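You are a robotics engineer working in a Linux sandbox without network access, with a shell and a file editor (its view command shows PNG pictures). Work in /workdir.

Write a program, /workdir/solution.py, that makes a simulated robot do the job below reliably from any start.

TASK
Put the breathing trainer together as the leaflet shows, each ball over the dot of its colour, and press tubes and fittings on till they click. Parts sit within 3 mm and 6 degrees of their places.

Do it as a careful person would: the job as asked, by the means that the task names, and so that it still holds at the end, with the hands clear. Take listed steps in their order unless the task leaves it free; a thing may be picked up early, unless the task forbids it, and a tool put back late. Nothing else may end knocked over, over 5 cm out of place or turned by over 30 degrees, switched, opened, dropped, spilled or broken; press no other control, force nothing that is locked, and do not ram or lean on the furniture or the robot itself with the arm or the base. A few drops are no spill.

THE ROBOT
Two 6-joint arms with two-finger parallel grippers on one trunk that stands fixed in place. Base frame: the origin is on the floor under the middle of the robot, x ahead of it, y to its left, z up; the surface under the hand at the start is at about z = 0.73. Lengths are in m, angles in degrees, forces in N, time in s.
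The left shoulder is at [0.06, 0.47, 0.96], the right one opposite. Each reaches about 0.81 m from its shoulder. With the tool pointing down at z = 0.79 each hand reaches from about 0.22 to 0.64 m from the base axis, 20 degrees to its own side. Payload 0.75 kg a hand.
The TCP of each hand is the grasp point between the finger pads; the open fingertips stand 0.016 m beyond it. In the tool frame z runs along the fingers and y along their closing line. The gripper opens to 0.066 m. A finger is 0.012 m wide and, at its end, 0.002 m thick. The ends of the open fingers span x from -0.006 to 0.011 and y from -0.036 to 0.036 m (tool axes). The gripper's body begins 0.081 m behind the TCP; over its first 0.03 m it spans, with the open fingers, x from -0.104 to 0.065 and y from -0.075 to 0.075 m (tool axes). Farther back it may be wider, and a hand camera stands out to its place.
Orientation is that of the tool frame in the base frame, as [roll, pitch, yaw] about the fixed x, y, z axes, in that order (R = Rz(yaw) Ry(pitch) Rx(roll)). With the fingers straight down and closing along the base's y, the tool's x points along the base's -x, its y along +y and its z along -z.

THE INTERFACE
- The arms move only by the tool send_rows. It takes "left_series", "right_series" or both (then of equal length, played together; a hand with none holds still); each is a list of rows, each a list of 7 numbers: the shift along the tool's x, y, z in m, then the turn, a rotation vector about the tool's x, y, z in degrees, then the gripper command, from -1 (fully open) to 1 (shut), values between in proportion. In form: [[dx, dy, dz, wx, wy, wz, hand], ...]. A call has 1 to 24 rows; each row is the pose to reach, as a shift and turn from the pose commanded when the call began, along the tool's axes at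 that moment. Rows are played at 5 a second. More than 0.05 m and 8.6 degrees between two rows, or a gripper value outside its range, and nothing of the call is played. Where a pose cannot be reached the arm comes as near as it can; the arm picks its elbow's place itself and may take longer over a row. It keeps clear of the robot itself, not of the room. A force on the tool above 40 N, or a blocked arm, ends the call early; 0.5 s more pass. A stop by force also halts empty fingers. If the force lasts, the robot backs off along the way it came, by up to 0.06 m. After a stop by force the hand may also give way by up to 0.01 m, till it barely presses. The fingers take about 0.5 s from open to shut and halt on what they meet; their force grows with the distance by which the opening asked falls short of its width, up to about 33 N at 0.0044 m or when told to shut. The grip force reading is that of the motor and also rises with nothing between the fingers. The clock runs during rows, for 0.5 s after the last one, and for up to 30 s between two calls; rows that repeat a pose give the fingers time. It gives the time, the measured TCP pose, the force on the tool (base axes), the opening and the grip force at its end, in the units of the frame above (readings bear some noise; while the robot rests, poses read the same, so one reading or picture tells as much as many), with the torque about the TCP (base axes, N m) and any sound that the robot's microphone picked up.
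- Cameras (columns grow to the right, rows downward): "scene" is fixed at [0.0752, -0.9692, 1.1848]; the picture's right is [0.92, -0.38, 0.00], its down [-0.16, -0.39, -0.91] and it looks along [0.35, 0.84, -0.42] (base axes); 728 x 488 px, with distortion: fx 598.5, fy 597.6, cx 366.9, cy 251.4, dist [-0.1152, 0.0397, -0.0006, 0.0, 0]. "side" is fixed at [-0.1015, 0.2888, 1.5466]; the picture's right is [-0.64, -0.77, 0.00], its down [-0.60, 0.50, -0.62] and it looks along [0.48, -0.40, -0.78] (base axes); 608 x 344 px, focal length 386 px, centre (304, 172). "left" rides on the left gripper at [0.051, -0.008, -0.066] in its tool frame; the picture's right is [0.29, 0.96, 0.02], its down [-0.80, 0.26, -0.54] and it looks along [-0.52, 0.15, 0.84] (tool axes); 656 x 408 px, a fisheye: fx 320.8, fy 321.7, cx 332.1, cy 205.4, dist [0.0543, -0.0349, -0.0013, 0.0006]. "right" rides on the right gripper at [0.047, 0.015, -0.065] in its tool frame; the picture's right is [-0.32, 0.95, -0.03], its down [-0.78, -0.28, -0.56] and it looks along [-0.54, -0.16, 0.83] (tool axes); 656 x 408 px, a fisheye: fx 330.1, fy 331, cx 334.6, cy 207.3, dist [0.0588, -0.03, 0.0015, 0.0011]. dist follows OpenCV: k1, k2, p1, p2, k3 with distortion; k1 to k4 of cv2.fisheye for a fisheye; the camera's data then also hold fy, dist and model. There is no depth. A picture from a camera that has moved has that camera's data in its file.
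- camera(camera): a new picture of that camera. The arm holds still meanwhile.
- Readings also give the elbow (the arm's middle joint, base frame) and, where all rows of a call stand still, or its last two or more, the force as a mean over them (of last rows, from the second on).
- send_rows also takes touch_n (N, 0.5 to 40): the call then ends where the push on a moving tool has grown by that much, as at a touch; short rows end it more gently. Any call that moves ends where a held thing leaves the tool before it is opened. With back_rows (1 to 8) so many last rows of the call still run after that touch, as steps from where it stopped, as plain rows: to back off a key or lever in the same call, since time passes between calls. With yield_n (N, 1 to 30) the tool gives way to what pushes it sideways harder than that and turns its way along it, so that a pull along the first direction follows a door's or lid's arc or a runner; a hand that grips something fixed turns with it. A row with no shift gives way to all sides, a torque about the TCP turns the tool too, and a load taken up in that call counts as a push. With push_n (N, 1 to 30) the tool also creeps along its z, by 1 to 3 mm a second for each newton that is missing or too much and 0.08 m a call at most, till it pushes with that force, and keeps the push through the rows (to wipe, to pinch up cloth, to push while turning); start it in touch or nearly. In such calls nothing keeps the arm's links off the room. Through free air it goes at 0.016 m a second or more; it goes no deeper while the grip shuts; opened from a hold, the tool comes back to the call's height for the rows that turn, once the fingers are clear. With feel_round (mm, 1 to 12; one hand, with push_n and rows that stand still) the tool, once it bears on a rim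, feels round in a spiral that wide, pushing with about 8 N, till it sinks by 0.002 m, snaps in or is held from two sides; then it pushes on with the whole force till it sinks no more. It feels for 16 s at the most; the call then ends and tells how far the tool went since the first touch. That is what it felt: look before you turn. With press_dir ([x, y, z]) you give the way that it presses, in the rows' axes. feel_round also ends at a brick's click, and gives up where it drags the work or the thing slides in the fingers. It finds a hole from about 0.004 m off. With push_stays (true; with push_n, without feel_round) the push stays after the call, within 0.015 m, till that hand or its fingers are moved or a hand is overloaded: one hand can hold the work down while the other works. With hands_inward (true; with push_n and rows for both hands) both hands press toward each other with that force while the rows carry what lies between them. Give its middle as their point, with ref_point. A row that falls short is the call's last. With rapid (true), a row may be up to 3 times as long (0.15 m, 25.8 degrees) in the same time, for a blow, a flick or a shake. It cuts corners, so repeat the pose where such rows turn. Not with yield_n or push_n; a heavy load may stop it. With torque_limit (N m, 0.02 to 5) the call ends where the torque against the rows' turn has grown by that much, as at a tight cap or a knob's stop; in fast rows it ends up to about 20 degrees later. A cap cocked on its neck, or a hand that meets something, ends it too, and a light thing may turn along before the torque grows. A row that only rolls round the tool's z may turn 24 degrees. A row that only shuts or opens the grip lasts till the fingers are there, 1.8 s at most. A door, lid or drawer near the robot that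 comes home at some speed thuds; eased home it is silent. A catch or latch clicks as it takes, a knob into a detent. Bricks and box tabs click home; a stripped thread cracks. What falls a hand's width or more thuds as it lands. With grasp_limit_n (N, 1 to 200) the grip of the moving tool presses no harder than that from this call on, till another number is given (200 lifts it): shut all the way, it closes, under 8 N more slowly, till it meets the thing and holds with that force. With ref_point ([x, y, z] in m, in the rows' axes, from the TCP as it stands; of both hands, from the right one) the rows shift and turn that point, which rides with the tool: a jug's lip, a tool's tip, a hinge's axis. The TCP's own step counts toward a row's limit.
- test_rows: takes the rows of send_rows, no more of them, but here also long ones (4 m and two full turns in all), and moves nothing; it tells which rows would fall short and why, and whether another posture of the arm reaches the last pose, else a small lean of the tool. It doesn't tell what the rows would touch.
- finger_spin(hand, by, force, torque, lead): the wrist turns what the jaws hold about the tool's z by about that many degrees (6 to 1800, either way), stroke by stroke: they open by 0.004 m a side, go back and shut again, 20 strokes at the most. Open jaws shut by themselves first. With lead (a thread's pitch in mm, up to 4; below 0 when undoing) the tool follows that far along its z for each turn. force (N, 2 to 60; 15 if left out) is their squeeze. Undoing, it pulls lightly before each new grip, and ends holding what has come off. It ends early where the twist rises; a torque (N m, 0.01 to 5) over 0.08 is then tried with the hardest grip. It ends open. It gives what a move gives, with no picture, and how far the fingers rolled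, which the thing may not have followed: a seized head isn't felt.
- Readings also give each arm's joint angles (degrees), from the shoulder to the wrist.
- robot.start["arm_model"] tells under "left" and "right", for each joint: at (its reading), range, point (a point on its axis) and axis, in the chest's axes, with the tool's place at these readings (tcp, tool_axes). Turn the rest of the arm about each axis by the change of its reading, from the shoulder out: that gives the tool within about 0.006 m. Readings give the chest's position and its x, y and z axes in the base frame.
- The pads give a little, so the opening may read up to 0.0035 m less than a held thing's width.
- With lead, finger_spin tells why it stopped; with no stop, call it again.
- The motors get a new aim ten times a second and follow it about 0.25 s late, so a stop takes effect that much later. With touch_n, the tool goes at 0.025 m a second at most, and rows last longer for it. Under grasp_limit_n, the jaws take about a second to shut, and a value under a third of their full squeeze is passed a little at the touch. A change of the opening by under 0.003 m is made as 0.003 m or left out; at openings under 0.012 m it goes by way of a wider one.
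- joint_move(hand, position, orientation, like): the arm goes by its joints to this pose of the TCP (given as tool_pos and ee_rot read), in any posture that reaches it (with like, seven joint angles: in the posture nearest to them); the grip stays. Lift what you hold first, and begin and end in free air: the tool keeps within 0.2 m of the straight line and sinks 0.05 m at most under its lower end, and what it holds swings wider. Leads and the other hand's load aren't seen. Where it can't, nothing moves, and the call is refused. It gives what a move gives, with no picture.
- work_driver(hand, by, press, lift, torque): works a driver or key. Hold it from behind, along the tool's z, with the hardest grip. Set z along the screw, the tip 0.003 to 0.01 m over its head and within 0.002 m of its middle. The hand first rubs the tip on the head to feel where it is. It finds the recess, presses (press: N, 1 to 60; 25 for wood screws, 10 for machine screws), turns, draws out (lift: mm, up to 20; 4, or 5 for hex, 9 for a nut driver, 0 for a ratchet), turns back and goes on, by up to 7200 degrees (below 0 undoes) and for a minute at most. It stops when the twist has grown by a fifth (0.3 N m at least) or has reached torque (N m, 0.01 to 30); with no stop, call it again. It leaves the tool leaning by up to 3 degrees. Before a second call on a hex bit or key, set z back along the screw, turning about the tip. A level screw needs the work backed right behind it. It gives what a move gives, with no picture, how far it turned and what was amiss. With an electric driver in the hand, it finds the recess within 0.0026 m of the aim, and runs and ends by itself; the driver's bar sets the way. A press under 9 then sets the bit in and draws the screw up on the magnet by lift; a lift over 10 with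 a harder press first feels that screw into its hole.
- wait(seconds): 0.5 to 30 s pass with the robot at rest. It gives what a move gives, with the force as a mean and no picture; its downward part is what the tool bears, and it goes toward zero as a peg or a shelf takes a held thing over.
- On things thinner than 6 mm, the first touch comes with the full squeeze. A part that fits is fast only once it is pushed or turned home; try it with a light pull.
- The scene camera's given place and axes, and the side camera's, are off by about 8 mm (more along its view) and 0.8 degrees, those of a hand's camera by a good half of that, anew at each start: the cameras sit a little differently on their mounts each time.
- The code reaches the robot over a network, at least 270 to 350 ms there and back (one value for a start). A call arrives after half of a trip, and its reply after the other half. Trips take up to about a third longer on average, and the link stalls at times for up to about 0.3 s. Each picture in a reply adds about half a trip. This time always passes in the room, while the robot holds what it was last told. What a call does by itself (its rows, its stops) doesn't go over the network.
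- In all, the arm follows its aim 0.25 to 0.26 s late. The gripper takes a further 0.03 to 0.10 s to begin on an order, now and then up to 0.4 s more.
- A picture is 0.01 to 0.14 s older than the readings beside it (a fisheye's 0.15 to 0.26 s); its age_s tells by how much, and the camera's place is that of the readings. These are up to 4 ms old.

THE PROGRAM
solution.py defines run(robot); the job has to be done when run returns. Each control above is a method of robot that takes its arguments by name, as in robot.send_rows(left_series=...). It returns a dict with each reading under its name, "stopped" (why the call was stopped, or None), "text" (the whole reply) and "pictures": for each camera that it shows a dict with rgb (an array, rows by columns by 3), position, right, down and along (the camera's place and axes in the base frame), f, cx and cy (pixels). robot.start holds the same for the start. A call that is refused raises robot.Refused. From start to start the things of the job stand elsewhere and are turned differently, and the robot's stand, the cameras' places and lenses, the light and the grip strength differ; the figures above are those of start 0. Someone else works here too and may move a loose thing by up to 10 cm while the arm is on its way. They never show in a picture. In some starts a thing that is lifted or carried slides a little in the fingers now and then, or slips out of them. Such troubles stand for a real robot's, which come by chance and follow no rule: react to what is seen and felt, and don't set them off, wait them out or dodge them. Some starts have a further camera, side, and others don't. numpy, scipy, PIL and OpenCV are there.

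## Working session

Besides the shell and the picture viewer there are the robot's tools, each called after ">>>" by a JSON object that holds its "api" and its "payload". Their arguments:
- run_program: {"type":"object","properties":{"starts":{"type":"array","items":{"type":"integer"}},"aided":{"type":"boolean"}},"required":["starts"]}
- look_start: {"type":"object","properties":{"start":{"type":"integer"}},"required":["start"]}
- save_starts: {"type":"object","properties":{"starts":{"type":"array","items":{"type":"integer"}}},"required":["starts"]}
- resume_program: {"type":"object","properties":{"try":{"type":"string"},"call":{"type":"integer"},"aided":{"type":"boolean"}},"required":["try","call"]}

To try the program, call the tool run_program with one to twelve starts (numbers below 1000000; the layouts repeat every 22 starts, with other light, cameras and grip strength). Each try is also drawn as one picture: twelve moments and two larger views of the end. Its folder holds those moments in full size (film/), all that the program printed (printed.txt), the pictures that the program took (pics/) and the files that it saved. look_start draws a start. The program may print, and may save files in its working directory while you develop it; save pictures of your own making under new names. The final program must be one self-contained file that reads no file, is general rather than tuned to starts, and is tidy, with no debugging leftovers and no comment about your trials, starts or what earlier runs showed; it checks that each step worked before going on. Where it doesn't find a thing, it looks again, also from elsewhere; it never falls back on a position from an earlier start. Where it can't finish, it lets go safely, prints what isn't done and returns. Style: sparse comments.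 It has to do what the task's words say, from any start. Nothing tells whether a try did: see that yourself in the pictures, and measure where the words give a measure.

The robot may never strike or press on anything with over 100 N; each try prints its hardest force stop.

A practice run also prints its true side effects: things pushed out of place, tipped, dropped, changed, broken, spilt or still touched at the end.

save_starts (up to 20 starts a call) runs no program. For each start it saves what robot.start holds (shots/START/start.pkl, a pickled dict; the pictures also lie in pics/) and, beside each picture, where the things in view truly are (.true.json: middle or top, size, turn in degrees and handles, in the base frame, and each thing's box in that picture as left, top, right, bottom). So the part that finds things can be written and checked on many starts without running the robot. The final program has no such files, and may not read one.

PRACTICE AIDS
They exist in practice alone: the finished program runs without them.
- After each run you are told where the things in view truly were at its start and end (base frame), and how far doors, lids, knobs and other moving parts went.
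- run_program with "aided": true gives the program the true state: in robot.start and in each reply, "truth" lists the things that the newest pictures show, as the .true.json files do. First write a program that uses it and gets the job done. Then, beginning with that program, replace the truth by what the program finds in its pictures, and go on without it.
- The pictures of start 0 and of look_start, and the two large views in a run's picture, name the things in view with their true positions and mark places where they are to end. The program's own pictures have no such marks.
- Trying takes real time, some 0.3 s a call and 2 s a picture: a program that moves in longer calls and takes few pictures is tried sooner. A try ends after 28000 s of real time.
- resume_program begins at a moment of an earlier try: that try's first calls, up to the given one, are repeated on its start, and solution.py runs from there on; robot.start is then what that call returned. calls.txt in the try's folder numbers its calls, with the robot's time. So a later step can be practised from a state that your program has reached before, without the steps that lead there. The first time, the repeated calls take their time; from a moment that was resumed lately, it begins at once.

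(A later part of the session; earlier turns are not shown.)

```bash
cd /workdir; cat src/l_job.py src/j_scout.py
```

```text
# ---------------------------------------------------------------- the job

# A part's place on the base, how far above it the part first meets the trainer, and whether it has to click.
Step = namedtuple("Step", "name shape home entry clicks")

# Where to try a part, along and across the arm's reach; a hand that bears down slides outward.
PECKS = np.array([(-0.5, 0), (-1.8, 0), (-0.8, 2), (-0.8, -2), (1.5, 0), (-3.2, 1.5), (-3.2, -1.5)]) * MM


def leaflet(colours):
    def step(name, shape, at, z, entry, clicks=True):
        return Step(name, shape, shift(BASE.size([*at, z])), BASE.size(entry), clicks)

    return [*[step(f"seat for the {name} ball", SEAT, at, 18, 8, False) for name, at in zip(colours, COLLARS)],
            *[step(f"tube for the {name} ball", TUBE, at, 18, 22) for name, at in zip(colours, COLLARS)],
            *[step(f"{name} ball", BALLS[name], at, 37.7, 79, False) for name, at in zip(colours, COLLARS)],
            step("head", HEAD, (-1.2, 20), 110, 9), step("filter", FILTER, SPIGOT_AT, 26, 9),
            step("neck", NECK, SPIGOT_AT, 52.8, 11.3), step("mouthpiece", MOUTHPIECE, SPIGOT_AT, 111.8, 10)]


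def last_held(step):
    """Where on the base the hand lets go of the part: a ball at the top of its tube."""
    return raised(step.home, step.entry * isinstance(step.shape, Ball))


class Job(Carrier):
    def approach(self, arm, step, joint):
        """Brings the held part over its place; gives the pose on the base in which it is to go there."""
        for _ in range(3):
            held = arm.held[1]
            cost, pose, q = self.placing(arm, step.shape, inv(held), self.base @ last_held(step))
            if not np.isfinite(cost):
                self.put_aside(arm, self.base @ last_held(step))
                raise Trouble("the place is out of reach with this grip")
            goal = inv(self.base) @ pose
            self.park(self.other(arm))
            self.travel(arm, arm.solve(raised(pose @ inv(held), joint[2] - last_held(step)[2, 3] + 40 * MM), q))
            self.align(arm, joint, 1)
            if norm(to_twist(arm.held[1] @ inv(held))[3:]) < 6 * DEG:
                break
        return goal

    def insert(self, arm, step):
        """Puts the held part in its place, presses it home if it has to click, and lets go."""
        joint, clicks = raised(step.home, step.entry)[:3, 3], self.clicks()
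        goal = self.approach(arm, step, joint)
        gap = arm.gap

        def hand(height, offset=(0, 0)):
            T = raised(self.base @ goal @ inv(arm.held[1]), height)
            return shift(arm.outward(T[:3, 3], *offset)) @ T

        if isinstance(step.shape, Ball):
            arm.lower(hand(14 * MM), 3 * MM)
            self.align(arm, joint, 1)
            arm.lower(hand(0), 1.5 * MM)
        else:
            arm.lower(self.vetted(arm, hand(step.entry + 9 * MM)), 3 * MM)
            for k, offset in enumerate(PECKS):
                self.align(arm, joint, 2 + (k == 1) - (step.shape in (SEAT, FILTER) and k < 2))
                self.vetted(arm, hand(2 * MM))
                arm.lower(hand(step.entry + 2.5 * MM, offset), 0.8 * MM)
                mark_('peck', k=k, shape=step.shape, home=step.home, T=hand(0, offset), arm=arm)
                if arm.sink(hand(0, offset), arm.held[1][:3, 3]) < min(6 * MM, step.entry - 3.5 * MM) or self.clicks() > clicks:
                    break
                mark_('stuck', k=k, shape=step.shape, home=step.home, T=hand(0, offset), arm=arm)
                arm.rise(step.entry + 10 * MM - (arm.pose() - hand(0))[2, 3])
                if k == len(PECKS) - 1 or arm.gap < gap - 1.3 * MM:
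                    self.put_aside(arm, self.base @ goal)
                    raise Trouble("the part does not go on")
            mark_('sunk', k=k, shape=step.shape, home=step.home, T=hand(0, offset), arm=arm)
            for k in range(3 * step.clicks):
                if k:
                    self.align(arm, joint, 2)
                    if norm(to_twist(inv(arm.pose()) @ hand(0))[3:]) > 6 * DEG:
                        break
                    arm.glide(hand(0), speed=0.015, free=False)
                    arm.sway(hand(0), arm.held[1][:3, 3], 1.5 * MM, 5)
                if self.clicks() > clicks or arm.press(arm.held[1][:3, 3]):
                    break
        mark_('let', k=0, shape=step.shape, home=step.home, T=hand(0), arm=arm)
        self.leave(arm)

    def thumb(self, step):
        """Presses a part that stands in its place home with the fingertips, a tube from inside; true if it clicked."""
        shape = step.shape
        gap, depth = (12 * MM, 13 * MM) if shape is TUBE else (0, 0)
        spins = np.arange(90, 450, 180 if shape is MOUTHPIECE else 15) * DEG
        top = self.base @ raised(step.home, shape.size(shape.height) - depth)
        T = top @ turn(2, spins)[:, None] @ turn(1, np.pi + np.arange(-40, 41, 10) * DEG)
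        choices = []
        for arm in self.arms:
            cost, q = self.space().descent(arm, T, hand_spheres(gap))
            cost += (angle_between(T[..., :3, 2], -EZ) / (20 * DEG)) ** 2
            best = np.unravel_index(cost.argmin(), cost.shape)
            choices.append((cost[best], arm, inv(self.base) @ T[best], q[best]))
        cost, arm, hand, q = min(choices, key=lambda c: c[0])
        if not np.isfinite(cost):
            raise Trouble("no hand can press the part home")
        self.fitted.append((shape, raised(step.home, MM)))
        try:
            self.park(self.other(arm))
            self.travel(arm, arm.solve(raised(self.base @ hand, LIFTS[-1]), q))
            arm.open(WIDEST)
            fit = self.sight_trainer(self.picture(arm), self.base)
        finally:
            self.fitted.pop()
        self.base = fit.T if fit else self.base
        arm.open(gap)
        arm.lower(raised(self.base @ hand, 30 * MM), 1.5 * MM)
        met = 3 * MM < arm.sink(raised(self.base @ hand, -10 * MM), np.zeros(3), radii=()) < 20 * MM
        clicked = met and arm.press(np.zeros(3))
        mark_('let', k=9, shape=step.shape, home=step.home, T=self.base @ hand, arm=arm)
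        arm.open(0)
        arm.rise(LIFTS[-1])
        return clicked

    def holder(self):
        return next((arm for arm in self.arms if arm.held), None)

    def working(self):
        return self.holder() or min(self.arms, key=lambda arm: arm.pose()[2, 3])

    def back_off(self):
        for arm in self.arms * 2:
            if self.space().clearance(arm.pose(), hand_spheres(arm.gap)) < 25 * MM:
                arm.rise(45 * MM)

    def search(self, step, attempt, point):
        """Looks the table over anew, and closely round a point; true if the part turns out to stand in its place."""
        arm = self.arms[step.shape in STOCK["right"]]
        views = self.overview(arm, 0.01 * min(attempt, 4))
        views += self.look_round(arm, np.r_[point[:2], self.table], 0.28, self.dice.normal((0.2, 0), 0.3, (2, 2)))
        if step.shape not in self.take_stock(views, STOCK[arm.side], AREAS[arm.side]):
            return False
        if self.handled and self.at_home(arm, step.shape, step.home):
            return True
        other = self.other(arm)
        self.take_stock(views + self.overview(other, 0.01 * min(attempt, 4)), [step.shape], TABLE)
        return False

    def regain(self, step, attempt):
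        """Gets its bearings after something went wrong; true if the part turns out to stand in its place."""
        arm = self.working()
        point = arm.pose()[:3, 3]
        self.back_off()
        self.find_base(self.other(arm) if arm.held else arm)
        if not arm.held and self.search(step, attempt, point):
            return True
        astray = self.awkward(self.base) > self.settled + 2 and self.unfitted(HEAD)
        if arm.held and (astray or attempt % 3 == 0):
            self.put_aside(arm, self.base @ last_held(step))
        if astray:
            self.shift_base()
        return False

    def fit(self, step):
        problem, clicks, self.handled = None, self.clicks(), False
        for attempt in range(8):
            try:
                mark_('attempt', job=self, name=step.name, attempt=attempt, problem=problem)
                if step.clicks and self.clicks() > clicks:
                    if self.holder():
                        self.leave(self.holder())
                    return self.back_off()
                if not attempt or not self.regain(step, attempt):
                    arm = self.holder() or self.fetch(step.shape, self.base @ last_held(step))
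                    self.insert(arm, step)
                    if not step.clicks and not self.at_home(arm, step.shape, step.home):
                        raise Trouble("it does not show in its place")
                if not step.clicks or self.clicks() > clicks or self.thumb(step):
                    return
                raise Trouble("it does not click")
            except (Trouble, self.robot.Refused) as error:
                problem = error
        raise Trouble(problem)

    def prepare(self):
        """Surveys the table and brings the base within reach; gives the colours of its dots."""
        for attempt in range(4):
            try:
                colours = self.survey(0.03 * bool(attempt))
                mark_('survey', job=self)
                self.shift_base()
                return colours
            except (Trouble, self.robot.Refused) as error:
                problem = error
                mark_('note', text=str(error))
                self.let_go()
        raise Trouble(problem)

    def let_go(self):
        """Sets down whatever a hand still holds and lifts the hands off the table."""
        for arm in self.arms:
            with contextlib.suppress(Trouble, self.robot.Refused):
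                if arm.held and arm.held[0] is not BASE:
                    self.put_aside(arm, self.base)
            with contextlib.suppress(Trouble, self.robot.Refused):
                self.put_down_here(arm)
                self.back_off()


def run(robot):
    job = Job(robot)
    steps = leaflet(COLOURS)
    try:
        steps = leaflet(job.prepare())
        for step in steps:
            job.fit(step)
            job.fitted.append((step.shape, step.home))
        job.find_base(job.working())
        print("The trainer is put together.")
    except Trouble as problem:
        left = [step.name for step in steps[len(job.fitted):]] + ["final check"]
        print(f"Not done: {', '.join(left)} ({problem}).")
        job.let_go()
    for arm in job.arms:
        with contextlib.suppress(Trouble, robot.Refused):
            job.park(arm)


# ---------------------------------------------------------------- finding and measuring

SURVEY = {"left": [(0.28, 0.30), (0.40, 0.32), (0.56, 0.30), (0.60, 0.14), (0.42, 0.15), (0.28, 0.14), (0.27, -0.02),
                   (0.40, -0.02), (0.54, -0.03)],
          "right": [(0.26, -0.45), (0.38, -0.47), (0.51, -0.44), (0.52, -0.28), (0.39, -0.31), (0.25, -0.31), (0.27, -0.16),
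                    (0.39, -0.15), (0.51, -0.12)]}
AREAS = {"left": ((0.19, 0.75), (-0.3, 0.5)), "right": ((0.19, 0.68), (-0.62, 0.1))}
TABLE = (0.19, 0.8), (-0.62, 0.56)
STOCK = {"left": [SEAT] * 3 + [TUBE] * 3 + list(BALLS.values()), "right": [HEAD, FILTER, NECK, MOUTHPIECE]}
STANDING = [3 * MM, 3 * MM, 1.5 * MM, 0.3 * DEG, 0.3 * DEG, 2 * DEG]
GRIPPED = [1.5 * MM, 0.4 * MM, 1.5 * MM, 0.8 * DEG, 3 * DEG, 0.8 * DEG]


def facing(view, thing, others):
    """The view without the solid things that stand in front of this one."""
    def distance(shape, T):
        return np.inf if shape is BASE else norm(shape.middle(T) - view.T[:3, 3])
    return view.without([other for other in solid(others) if distance(*other) < distance(*thing)])


def grip_doubt(hand, shape, held):
    """How a part may have moved in the fingers, its roll about its own axis included."""
    roll = doubt(hand @ held, [0] * 5 + [4 * DEG * (shape is MOUTHPIECE)])
    return doubt(hand @ shift(0, 0, -HOLDS[shape].depth * MM), GRIPPED) + roll


def levelled(shape, T):
    """The pose set upright if it nearly is."""
    if angle_between(T[:3, 2], EZ) > (2 if shape is HEAD else 7) * DEG:
        return T
    return along(shape.middle(T), EZ, T[:3, 0]) @ shift(-shape.middle(np.eye(4)))


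class Scout(Bench):
    def overview(self, arm, scatter):
        spots = SURVEY[arm.side] + self.dice.normal(size=2) * scatter
        return list(self.look(arm, [(np.r_[at, self.table], 0.34, (0.1, 0, -1)) for at in spots]))

    def survey(self, scatter):
        """Calibrates both arms on the base and finds everything; gives the colours of the dots."""
        views = []
        for arm in self.arms:
            views += [self.picture(arm)] + self.overview(arm, scatter)
            find_eye(arm, [v for v in views if v.arm is arm])
        for view in views:
            view.place()
        sightings = base_sightings(views, self.table)
        if not sightings:
            raise Trouble("the base is not in sight")
        for arm in reversed(self.arms):
            point = raised(sightings[-1].T, 30 * MM)[:3, 3]
            close = list(self.look_round(arm, point, 0.25, ((0, 0), (0.7, 0), (0.4, 0.6), (0.4, -0.6))))
            views += close
            sightings += base_sightings(close, self.table)
        dots = [colour_order([s.view], apply(s.T, BASE.size(np.c_[DOTS, [PLATE] * 3]))) for s in sightings]
        self.table, self.base = calibrate(self.arms, sightings)
        for view in views:
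            view.place()
        self.fixtures = find_fixtures([v.without(self.trainer()) for v in views], self.table)
        for arm in reversed(self.arms):
            missing = self.take_stock([v for v in views if v.arm is arm], STOCK[arm.side], AREAS[arm.side])
            for _ in range(2):
                missing = missing and self.take_stock(self.overview(arm, 0.03), missing, AREAS[arm.side])
        return max(dots, key=dots.count)

    def unfitted(self, shape):
        return sum(stock.count(shape) for stock in STOCK.values()) - sum(s is shape for s, _ in self.fitted)

    def take_stock(self, views, shapes, area):
        """Finds the loose parts of these shapes anew; gives the shapes of which some do not show."""
        wanted = [shape for shape in dict.fromkeys(shapes) for _ in range(self.unfitted(shape))]
        screens = [STAND, *[t for t in self.fixtures if t[0] is LEAFLET], *solid(self.trainer())]
        self.loose = find_parts([v.without(screens) for v in views], wanted, self.table, area, self.trainer(), self.loose)
        mark_('stock', loose=self.loose)
        return [shape for shape in shapes if sum(s is shape for s, _ in self.loose) < self.unfitted(shape)]

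    def assembly(self):
        return Assembly([(BASE, np.eye(4)), *self.fitted], [SEAT, *BALLS.values()])

    def sight_trainer(self, view, T):
        """The trainer's fit near T, or None."""
        shape = self.assembly()
        moves = nudges(BASE.middle(T), (12 * MM, 3 * MM), (12 * MM, 3 * MM), None, None, None, (6 * DEG, 2 * DEG))
        fit = max((Fit([view], shape, S, STANDING, (7, 4, 3, 2, 2), prior=self.on_table(S))
                   for S in (T, moves[rate([view], shape, T, moves, 4.0).argmax()] @ T)), key=lambda f: f.score)
        mark_('base', shape=BASE, T0=T, T=fit.T, score=fit.score, seen=fit.seen, arm=view.arm, fitted=self.fitted)
        return fit if fit.score > 0.38 and fit.support > 30 else None

    def find_base(self, arm):
        levels = [PLATE] + [134] * (not self.unfitted(HEAD))
        for view in self.look_round(arm, raised(self.base, 50 * MM)[:3, 3], 0.3, ((0.2, 0), (0.6, 0.5), (0.6, -0.5))):
            area = np.add.outer(self.base[:2, 3], [-0.14, 0.14])
            starts = [T for z in levels for T in scan([view], self.assembly(), shift(0, 0, self.table), area,
                                                      np.arange(0, 360, 5) * DEG, 3, self.table + BASE.size(z), 3 * MM)]
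            fits = [fit for fit in (self.sight_trainer(view, T) for T in [self.base, *starts]) if fit and fit.support > 60]
            if any(fit.score > 0.47 for fit in fits):
                self.base = max(fits, key=lambda f: f.score).T
                return
        raise Trouble("the base is not in sight")

    def sight_part(self, view, shape, T):
        """The pose of a resting part near T."""
        if view.shows(apply(T, shape.size(shape.corners))).mean() < 0.35:
            return T
        long_ = shape in (BASE, HEAD) or abs(T[2, 2]) < 0.7
        moves = nudges(shape.middle(T), (10 * MM, 2 * MM), (10 * MM, 2 * MM), None, None, None, long_ and (6 * DEG, 3 * DEG))
        fits = [refine([view], shape, S, [5 * MM, 5 * MM, 1.5 * MM, 2 * DEG, 2 * DEG, 10 * DEG])
                for S in (T, moves[rate([view], shape, T, moves, 3.0).argmax()] @ T)]
        fit = fits[int(fits[1].score > fits[0].score + 0.03)]
        mark_('sight', shape=shape, T0=T, T=fit.T, score=fit.score, seen=fit.seen, arm=view.arm)
        if fit.score < (0.2 if shape is SEAT else 0.27):
            raise Trouble("the part is no longer there")
        return levelled(shape, fit.T)

    def sight_held(self, arm, view):
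        """Updates how the part lies in the fingers; earlier pictures of this grip count unless it has slid."""
        shape, held = arm.held
        view, pivot = view.riding(), -HOLDS[shape].depth * MM * EZ

        def settled(views, T):
            doubts = [2 * grip_doubt(shift(-pivot), shape, T)]
            bundle = Bundle([(v, shape, T, [1]) for v in views], pivot, doubts, (9, 6, 4, 3, 2, 2))
            return bundle.score, bundle.move([1]) @ T

        def best(views, starts):
            return max((settled(views, T) for T in starts),
                       key=lambda fit: fit[0] - norm((fit[1] - held) * [0.05, 0.05, 0.05, 3]))

        kept = settled([view], held)[0]
        slides = nudges(pivot, (12 * MM, 2 * MM), None, (12 * MM, 2 * MM), None, (24 * DEG, 3 * DEG), None)
        twists = nudges(pivot, None, None, None, (5 * DEG, 5 * DEG), None, (5 * DEG, 5 * DEG)) if kept < 0.3 else STILL
        rolls = turn(2, np.array([-45, 45, 90] if shape is MOUTHPIECE else []) * DEG)
        rivals = [S @ T for T in [*twists @ held, *held @ rolls] for S in slides[np.argsort(-rate([view], shape, T, slides, 4.0))[:9:4]]]
        if kept < 0.3 and shape in (TUBE, NECK, MOUTHPIECE):
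            rivals += list(nudges(pivot, None, None, None, None, (66 * DEG, 4 * DEG), None) @ held)
        lengthwise = shift(np.outer([0, -1, 1, -2, 2], 3.6 * MM * EZ))
        score, rival = best([view], best([view], rivals)[1] @ lengthwise)
        arm.looks = [view] if score > 1.2 * kept + 0.06 else [*arm.looks[-2:], view]
        if len(arm.looks) > 1 or score > kept + 0.04:
            rival = best(arm.looks, [*held @ lengthwise, rival])[1]
        else:
            rival = held
        score, T = settled([view], rival)
        mark_('held', shape=shape, T0=held, T=T, score=score, seen=round(kept, 2), arm=arm)
        if score > 0.22:
            arm.held = shape, shift(shape.middle(T) - shape.middle(held)) @ held if isinstance(shape, Ball) else T

    def post_observer(self, arm, joint, views):
        """Brings the free hand's camera to where it adds most to these views of a joint."""
        other, aim = self.other(arm), 0.6 * joint + 0.4 * raised(self.base, 20 * MM)[:3, 3]
        space = self.space(other)
        space.things.append((OTHER_HAND, shift(joint - (arm.pose() @ arm.held[1])[:3, 3] - 15 * MM * EZ) @ arm.pose()))

        def across(eyes):
            rays = unit(eyes - joint)
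            return np.eye(3) - rays[..., None] * rays[..., None, :]

        def dislike(eyes):
            spread = inv(sum(across(v.T[:3, 3]) for v in views) + across(eyes) + 0.15 * np.eye(3))
            labels = np.mean([space.hidden(eyes, p) for p in apply(self.base, BASE.size(np.c_[DOTS, [PLATE] * 3]))], 0)
            stale = sum(angle_between(eyes - joint, v.T[:3, 3] - joint) < 30 * DEG for v in views)
            return spread[:, 0, 0] + spread[:, 1, 1] + 2.5 * space.hidden(eyes, joint) + labels + stale + 15 * norm(eyes - aim, axis=1)

        q = space.viewpoint(other, aim, (0.21, 0.25, 0.3), dislike)
        if q is not None:
            self.travel(other, q)
            other.open(WIDEST)

    def observe(self, arm, joint, thing, views, count):
        """Views from the free hand, each placed by the base, until there are so many in all."""
        other, tried, good = self.other(arm), list(views), []
        hand = [apply(arm.pose(), P) for P in (*finger_hulls(arm.gap), PALM[:10, :3] * [1.8, 1.3, 0.9])]
        while len(views + good) < count and len(tried) < count + 1:
            if len(tried) > len(views) or self.parked(other):
                self.post_observer(arm, joint, tried)
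            view = self.picture(other).cover(*hand)
            fit = self.sight_trainer(view.without(solid([thing])), self.base)
            tried.append(view)
            if fit:
                view.T = self.base @ inv(fit.T) @ view.T
                good.append(view)
        return good

    def align(self, arm, joint, count):
        """Measures the held part against the trainer, from so many directions; the joint is given on the base."""
        own = self.picture(arm)
        self.sight_held(arm, own)
        shape, pose = thing = arm.held[0], arm.pose() @ arm.held[1]
        fit = self.sight_trainer(own.without(solid([thing])), self.base)
        self.base = fit.T if fit else self.base
        useful = fit and own.shows(apply(pose, shape.size(shape.pieces[0].low))).mean() > 0.15
        others = self.observe(arm, apply(self.base, joint), thing, [own] if useful else [], count)
        if not fit and not others:
            raise Trouble("the base is no longer there")
        pivot, terms = pose[:3, 3], []
        grip, hand, *cameras = np.eye(2 + len(others))
        for view, camera in zip([own, *others], [-hand, *cameras]):
            terms.append((facing(view, thing, self.trainer()), *thing, camera + grip + hand))
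            if fit or view is not own:
                terms.append((view.without(solid([thing])), self.assembly(), self.base, camera))
        start = np.zeros(6 * len(grip))
        if not fit:
            moves = nudges(pivot, (10 * MM, MM), (10 * MM, MM), (2 * MM, 2 * MM), None, None, None)
            start[6:9] = moves[rate([facing(v, thing, self.trainer()) for v in others], shape, pose, moves, 2.5).argmax(), :3, 3]
        doubts = [grip_doubt(shift(-pivot) @ arm.pose(), *arm.held), *[doubt(np.eye(4), STANDING)] * (len(grip) - 1)]
        bundle = Bundle(terms, pivot, doubts, (6, 4, 3, 2, 2), start)
        mark_('joint', shape=shape, T0=pose, T=bundle.move(grip + hand) @ pose, arm=arm, base=self.base, fitted=self.fitted, x=bundle.x, after=bundle.move(-hand) @ self.base, tally=[t for t, term in zip(bundle.tally, terms) if term[2] is pose], cams=[(v.arm.side, v.index, inv(bundle.move(c)) @ v.T) for v, c in zip([own, *others], [-hand, *cameras])])
        arm.held = shape, inv(arm.pose()) @ bundle.move(grip) @ pose
        self.base = bundle.move(-hand) @ self.base

    def shows_home(self, view, shape, home):
        """Whether a view shows the part in its place."""
        base = self.sight_trainer(view.without(solid([(shape, self.base @ home)])), self.base)
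        if not base:
            return False
        T = base.T @ home
        view = facing(view, (shape, T), self.trainer(base.T))
        if isinstance(shape, Ball):
            mark_('home', shape=shape, T0=T, T=T, score=0, seen=colour_at([view], inside(shape, T)), arm=view.arm)
            return BALLS.get(colour_name(colour_at([view], inside(shape, T)))) is shape
        fit = Fit([view], shape, raised(T, 2 * MM), [MM, MM, 2 * MM, DEG, DEG, DEG], (5, 3, 2, 2))
        score = tube_score([view], fit.T) if shape is TUBE else fit.score
        mark_('home', shape=shape, T0=T, T=fit.T, score=score, seen=fit.seen, arm=view.arm)
        return score > 0.3 and norm((fit.T - T)[:3, 3] * [1, 1, 0.5]) < 3.5 * MM

    def at_home(self, arm, shape, home):
        """Whether the part is in its place, as seen from where the hands are or else from round about."""
        point = shape.middle(self.base @ home)
        views = itertools.chain((self.picture(a) for a in self.arms if not self.parked(a)),
                                self.look_round(arm, point, 0.2, ((0.7, 0), (0.5, 0.6), (0.5, -0.6))))
        return any(self.shows_home(view, shape, home) for view in views)
```

```bash
cd /workdir; cat src/k_carry.py src/i_bench.py
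```

```text
# ---------------------------------------------------------------- picking up and putting down

Plan = namedtuple("Plan", "cost arm thing pose grip gap", defaults=[np.inf] + [None] * 5)
SLACK = 5 * MM
GIVE = 1.5 * MM


def width_of(shape):
    return shape.size(HOLDS[shape].width)


def unseen(arm, shape, grip):
    """Cost of a grip that leaves the part's lower end out of the hand's picture, or shows a tube end on."""
    _, y, z = apply(inv(arm.eye) @ inv(grip), np.zeros(3))
    end_on = np.clip((42 * MM - norm((grip @ arm.eye)[:2, 3])) / (15 * MM), 0, 1) * (shape is TUBE)
    return 1.5 * np.clip((abs(np.arctan2(y, z)) - 24 * DEG) / (10 * DEG), 0, 1) + end_on


class Carrier(Scout):
    def options(self, arm, thing, makeshift=False):
        """The ways in which an arm can pick a thing up."""
        shape, pose = thing
        upright, space, plans = pose[2, 2] > 0.7, self.space(), []
        G, dislike = grips(shape, upright, makeshift)
        give = GIVE * (1 + 2 * makeshift) + max(self.table - lowest(*thing), 0)
        flipped = pose @ shift(0, 0, shape.size(shape.height)) @ turn(0, np.pi)
        for end in [pose, flipped] if shape is TUBE and not upright else [pose]:
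            T = end @ G
            lean = (angle_between(T[..., :3, 2], -EZ) / (50 * DEG)) ** 2 + (T[..., 2, 1] / 0.35) ** 2
            for S in self.shunned:
                lean += 1.5 * np.exp(-np.square((T - S) * [1.2, 1.2, 1.2, 40]).sum((-1, -2)))
            gaps = np.minimum(width_of(shape) + np.array([16, 9] + [30] * makeshift) * MM, WIDEST)
            cost, fair = np.full((*lean.shape, len(gaps)), np.inf), lean < 4 + 3 * makeshift
            for n, gap in enumerate(gaps):
                cost[fair, n] = lean[fair] + 0.5 * n + space.descent(arm, raised(T[fair], give), hand_spheres(gap))[0]
            for k, row in enumerate(cost + dislike[:, None, None]):
                for j in np.argsort(row.min(1))[:1 if len(likenesses(shape)) > 2 else 6]:
                    if np.isfinite(row[j].min()):
                        plans.append(Plan(row[j].min(), arm, thing, end, G[k, j], gaps[row[j].argmin()]))
        return plans

    def every_option(self, things, makeshift=False):
        plans = (plan for arm in self.arms for thing in things for plan in self.options(arm, thing, makeshift))
        return sorted(plans, key=lambda plan: plan.cost)

    def placing(self, arm, shape, grip, goal, but=None):
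        """The cheapest of the like poses in which the part can be set down: cost, the part's pose and the posture."""
        poses = goal @ likenesses(shape)
        T = poses @ grip
        cost, q = self.space(but=but).descent(arm, T, hand_spheres(width_of(shape) + SLACK))
        cost += 0.3 * (angle_between(T[:, :3, 2], -EZ) / (60 * DEG)) ** 2 + 0.03 * np.nan_to_num(np.abs(q[:, 5]))
        k = cost.argmin()
        return cost[k], poses[k], q[k]

    def choose(self, things, goal):
        """The cheapest plan to bring one of these things to the goal."""
        best = Plan()
        for plan in self.every_option(things):
            (shape, pose), cost = plan.thing, plan.cost + unseen(plan.arm, plan.thing[0], plan.grip)
            if cost < best.cost:
                cost += self.placing(plan.arm, shape, plan.grip, goal, pose)[0]
                best = plan._replace(cost=cost) if cost < best.cost else best
        return best

    def vantage(self, arm, hand, point):
        """The pose above a grip from which the camera has a point best in view."""
        moves = nudges(np.zeros(3), (60 * MM, 15 * MM), (60 * MM, 15 * MM), (15 * MM, 15 * MM), None, None, None)
        T = moves @ raised(hand, LIFTS[-1])
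        cost = (angle_between(apply(inv(T @ arm.eye), point[None])[:, 0], SIGHT) / (14 * DEG)) ** 2
        cost += np.square(moves[:, :3, 3] / (45 * MM)).sum(1)
        cost += np.minimum(self.space().descent(arm, T, hand_spheres(WIDEST), np.array([-12, 0]) * MM)[0], 1000)
        return T[cost.argmin()] if cost.min() < 1000 else raised(hand, LIFTS[-1])

    def pick(self, plan):
        _, arm, thing, pose, grip, gap = plan
        shape = thing[0]
        self.park(self.other(arm))
        self.shunned.append(pose @ grip)
        q = self.space().descent(arm, raised(pose @ grip, GIVE), hand_spheres(gap))[1]
        self.travel(arm, arm.solve(self.vantage(arm, pose @ grip, shape.middle(pose)), q))
        arm.open(WIDEST)
        pose = self.sight_part(self.picture(arm), shape, pose)
        arm.open(gap)
        self.travel(arm, arm.solve(raised(pose @ grip, 32 * MM)))
        pose = self.sight_part(self.picture(arm), shape, pose)
        arm.lower(raised(pose @ grip, 16 * MM), 1.5 * MM)
        for _ in range(2):
            arm.glide(pose @ grip, free=False, touch_n=9)
            miss = (arm.pose() - pose @ grip)[:3, 3]
            if not 2.2 * MM < norm(miss) < 5 * MM:
                break
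        mark_('down', T=pose @ grip, arm=arm)
        if norm(miss) > max(5, HOLDS[shape].depth) * MM:
            raise Trouble("something is in the way of the fingers")
        held = centred(shape, inv(arm.pose()) @ pose, grip)
        arm.open(0)
        mark_('shut', arm=arm)
        if not (0.3 if shape is MOUTHPIECE else 0.55) * width_of(shape) < arm.gap < width_of(shape) + 3 * MM:
            arm.open(gap)
            raise Trouble("the grip missed")
        arm.held, arm.looks, self.handled = (shape, held), [], True
        self.loose = [t for t in self.loose if t is not thing]
        self.taken.append(thing)
        self.shunned.pop()
        arm.rise(40 * MM)
        self.sight_held(arm, self.picture(arm))

    def vetted(self, arm, T):
        """A pose near the hand's own, provided that there is room for the turn to it."""
        turned = norm(to_twist(inv(arm.pose()) @ T)[3:])
        if turned > 25 * DEG or turned > 6 * DEG and self.space().clearance(T, hand_spheres(arm.gap)) < 0:
            raise Trouble("the part has turned in the fingers")
        return T

    def leave(self, arm):
        """Opens clear of the held part, wider where there is room, and rises."""
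        gaps = np.minimum(width_of(arm.held[0]) + SLACK + np.array([8, 4, 0]) * MM, WIDEST)
        way = shift(np.outer(LIFTS, EZ)) @ arm.pose()
        room = np.array([self.space().clearance(way, hand_spheres(gap), 4 * MM).min() for gap in gaps])
        arm.held = None
        arm.open(gaps[np.argmax(room > room[-1] - 0.5 * MM)])
        arm.rise(LIFTS[-1])

    def set_down(self, arm, pose, q):
        shape = arm.held[0]
        self.travel(arm, arm.solve(raised(pose @ inv(arm.held[1]), 35 * MM), q))
        self.sight_held(arm, self.picture(arm))
        arm.glide(self.vetted(arm, raised(pose @ inv(arm.held[1]), 12 * MM)), speed=0.04)
        arm.glide(raised(pose @ inv(arm.held[1]), -2 * MM), free=False, touch_n=9)
        self.leave(arm)
        return shape, pose

    def off_table(self, P):
        """How far points lie outside the part of the table that is known to be there."""
        things = self.fixtures[:-1] + self.loose + self.taken + self.trainer()
        hull = ConvexHull(np.concatenate([apply(T, shape.size(shape.corners))[:, :2] for shape, T in things])).equations
        return (P[..., :2] @ hull[:, :2].T + hull[:, 2]).max(-1)

    def free_spots(self, shape, rest):
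        """Level spots on the boards and the table with room for a part that lies like this."""
        P = np.stack(np.meshgrid(np.arange(0.27, 0.56, 0.02), np.arange(-0.46, 0.34, 0.02), [0, BASE.size(6)]), -1).reshape(-1, 3)
        rim = apply(rest, shape.size(shape.corners)) * [1, 1, 0]
        rim = rim[ConvexHull(rim[:, :2]).vertices[::2]]
        rim = np.r_[rim, (rim + np.roll(rim, 1, 0)) / 2]
        sole = np.concatenate([u * (rim + 11 * MM * unit(rim)) for u in (0.25, 0.5, 0.75, 1)])
        P = P[self.off_table(P[:, None] + rim).max(1) < 0] + self.table * EZ
        room = self.space().clearance(shift(P[:, None] + sole + 8 * MM * EZ), np.zeros((1, 4)), 12 * MM)
        return P[(np.abs(room - 8 * MM) < 1.5 * MM).all(1)]

    def put_aside(self, arm, goal):
        """Sets the held part down so that a new grip can best bring it to the goal."""
        shape, grip = arm.held[0], inv(arm.held[1])
        choices = []
        for rest, cost in [(np.eye(4), 0.3), *[(rest, 3 * (shape in (SEAT, FILTER))) for rest in lying(shape, 0)[:1]]]:
            for yaw in [0] if rest[2, 2] > 0.7 and len(likenesses(shape)) > 2 else range(0, 360, 30):
                T = turn(2, yaw * DEG) @ rest
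                spots = sorted(self.free_spots(shape, T), key=lambda p: abs(norm((p - arm.shoulder[:3, 3])[:2]) - 0.42))
                for spot in spots[:9:4] + spots[20:150:40]:
                    more, pose, q = self.placing(arm, shape, grip, shift(spot) @ T)
                    choices.append((cost + more, pose, q))
        best = np.inf, None
        for cost, pose, q in sorted(choices, key=lambda c: c[0])[:24]:
            if cost < best[0]:
                cost += min(self.choose([(shape, pose)], goal).cost, 20)
                best = (cost, pose, q) if cost < best[0] else best
        mark_('aside', cost=best[0])
        if best[1] is None:
            raise Trouble("there is no place to put the part down")
        self.park(self.other(arm))
        self.loose.append(self.set_down(arm, *best[1:]))

    def fetch(self, shape, goal):
        """Gets a part into a hand that can bring it to the goal, by way of a new grip if need be; gives that arm."""
        for limit in (3.5, 5, np.inf):
            things = [t for t in self.loose if t[0] is shape]
            if not things:
                raise Trouble("the part is not in sight")
            plan = self.choose(things, goal)
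            mark_('choose', cost=plan.cost)
            if plan.cost < limit:
                self.pick(plan)
                return plan.arm
            plans = self.every_option(things) or self.every_option(things, makeshift=True)
            if not plans:
                break
            self.pick(plans[0])
            self.put_aside(plans[0].arm, goal)
        raise Trouble("no hand can get at the part")

    def awkward(self, T):
        """How hard it would be to build the trainer with its base at these poses."""
        left, right = (arm.shoulder[:2, 3] for arm in self.arms)
        collars = apply(T, BASE.size(np.c_[COLLARS, [0] * 3]))[..., :2]
        fittings = apply(T, BASE.size([(*SPIGOT_AT, 0), (0, POST_AT[1], 0)]))[..., :2]
        far = np.maximum(norm(collars - left, axis=-1).max(-1), norm(fittings - right, axis=-1).max(-1))
        near = np.minimum(collars[..., 0].min(-1), fittings[..., 0].min(-1))
        return ((np.maximum(far - 0.57, 0) / 0.06) ** 2 + (np.maximum(0.29 - near, 0) / 0.04) ** 2
                + (np.maximum(np.abs(wrap(yaw_of(T) - 40 * DEG)) - 20 * DEG, 0) / (30 * DEG)) ** 2)

    def base_spots(self):
        """Free places for the base and their costs, the best first."""
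        x, y, yaw = (a.ravel() for a in np.meshgrid(np.arange(0.28, 0.52, 0.01), np.arange(-0.26, 0.1, 0.01), np.arange(-70, 151, 10) * DEG))
        T = shift(np.c_[x, y, np.full(len(x), self.table)]) @ turn(2, yaw)
        spheres, space = part_spheres(Shape(BASE.pieces[:1]), np.eye(4)), Space(0, self.fixtures + self.loose)
        cost = self.awkward(T)
        for k in np.array_split(np.arange(len(T)), 24):
            cost[k] += soft(-self.off_table(apply(T[k], BASE.size(BASE.pieces[0].low[::4]))).max(1), -10 * MM, 0)
            ok = k[np.isfinite(cost[k])]
            cost[ok] += soft(space.clearance(T[ok], spheres), 6 * MM, 25 * MM)
        order = np.argsort(cost)[:np.isfinite(cost).sum()]
        keep = np.unique(np.r_[np.arange(40), np.geomspace(40, 3000, 80)].astype(int))
        return T[order[keep[keep < len(order)]]], cost[order[keep[keep < len(order)]]]

    def shift_base(self):
        """Carries the base by its post to where both hands can work on it, unless it is well enough where it is."""
        spots, costs = self.base_spots()
        best = self.awkward(self.base) - 0.7, None, None, None
        space = Space(self.table, self.fixtures + self.loose)
        for plan in self.every_option([(BASE, self.base)] if len(spots) else []):
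            cost, Q = space.descent(plan.arm, np.r_[[self.base], spots] @ plan.grip, hand_spheres(plan.gap))
            halfway = plan.arm.pose((Q[0] + Q[1:]) / 2) @ inv(plan.grip)
            total = plan.cost + costs + cost[1:] + soft(-angle_between(halfway[:, :3, 2], EZ), -35 * DEG, -4 * DEG)
            if total.min() < best[0]:
                best = total.min(), plan, spots[total.argmin()], Q[1 + total.argmin()]
        _, plan, spot, q = best
        mark_('shift', now=self.awkward(self.base), then=best[0], T0=self.base, T=spot)
        if plan:
            self.pick(plan)
            try:
                self.set_down(plan.arm, spot, q)
            finally:
                self.base = self.on_table(plan.arm.pose() @ inv(plan.grip))
                self.put_down_here(plan.arm)
            self.find_base(plan.arm)
        self.settled = self.awkward(self.base)

    def put_down_here(self, arm):
        if arm.held:
            shape, held = arm.held
            arm.glide(raised(arm.pose(), self.table - lowest(shape, arm.pose() @ held)), free=False, touch_n=9)
            self.leave(arm)


def centred(shape, held, grip):
    """The part's pose in the hand once the closing fingers have centred and squared it."""
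    depth = HOLDS[shape].depth * MM
    at = apply(held @ grip, -depth * EZ)
    T = turn(1, to_twist(held @ grip)[4]) @ shift(0, 0, depth) @ inv(grip)
    return from_twist(np.r_[at * [1, 0, 1], np.cross(T[:3, 2], unit(T[:3, 2] * [1, 0, 1]))]) @ T


# ---------------------------------------------------------------- moving and looking

class Bench:
    """The two arms and what is known to stand on the table; things are pairs of a shape and a pose."""

    def __init__(self, robot):
        self.robot = robot
        self.arms = [Arm(robot, side) for side in ("left", "right")]
        self.table, self.base = 0.73, None
        self.fixtures, self.loose, self.taken, self.fitted = list(UNSEEN), [], [], []
        self.shunned, self.handled, self.settled = [], False, 0
        self.dice = np.random.default_rng(0)

    def trainer(self, base=None):
        base = self.base if base is None else base
        if base is None or any(arm.held and arm.held[0] is BASE for arm in self.arms):
            return []
        return [(BASE, base), *[(shape, base @ home) for shape, home in self.fitted]]

    def on_table(self, T):
        return shift(*T[:2, 3], self.table) @ turn(2, yaw_of(T))

    def clicks(self):
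        return sum(arm.clicks for arm in self.arms)

    def other(self, arm):
        return self.arms[arm is self.arms[0]]

    def space(self, arm=None, but=None):
        """What this arm has to keep off; with no arm given, what is on the table."""
        things = self.fixtures + self.loose + self.trainer()
        if arm:
            other = self.other(arm)
            things += [(OTHER_HAND, other.pose()), (FOREARM, other.root @ chain(other.q)[0])]
            things += [(other.held[0], other.pose() @ other.held[1])] if other.held else []
        return Space(self.table, [t for t in things if t[1] is not but])

    def swing(self, arm, q):
        """A loaded hand goes by rows, as these keep to the planned way."""
        if not arm.held or arm.sweep(q):
            try:
                arm.swing(q)
            except self.robot.Refused:
                arm.sweep(q)
        if arm.stopped:
            raise Trouble("a move was stopped")

    def travel(self, arm, goal):
        if not np.isfinite(goal).all():
            raise Trouble("out of reach")
        route = self.space(arm).route(arm, goal)
        if not route:
            raise Trouble("no free way for the hand")
        for q in route:
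            self.swing(arm, q)

    @staticmethod
    def parked(arm):
        return np.abs(arm.q - arm.rest).max() < 4 * DEG

    def park(self, arm):
        if not self.parked(arm):
            self.travel(arm, arm.rest)

    def picture(self, arm):
        arm.note(self.robot.wait(seconds=0.5))
        arm.check_grip()
        return View(self.robot.camera(camera=arm.side)["pictures"][arm.side], arm)

    def look(self, arm, sights):
        """Pictures of (point, distance, direction) sights, one by one, as far as the arm can get them."""
        self.park(self.other(arm))
        for point, distance, way in sights:
            q = self.space(arm).viewpoint(arm, point, distance, lambda eyes: 3 * angle_between(point - eyes, np.array(way)))
            if q is not None:
                self.travel(arm, q)
                arm.open(WIDEST)
                yield self.picture(arm)

    def look_round(self, arm, point, distance, leans):
        """Pictures of a point, leaning by so much along and across the arm's reach."""
        return self.look(arm, [(point, distance, arm.outward(point, *lean) - EZ) for lean in leans])
```

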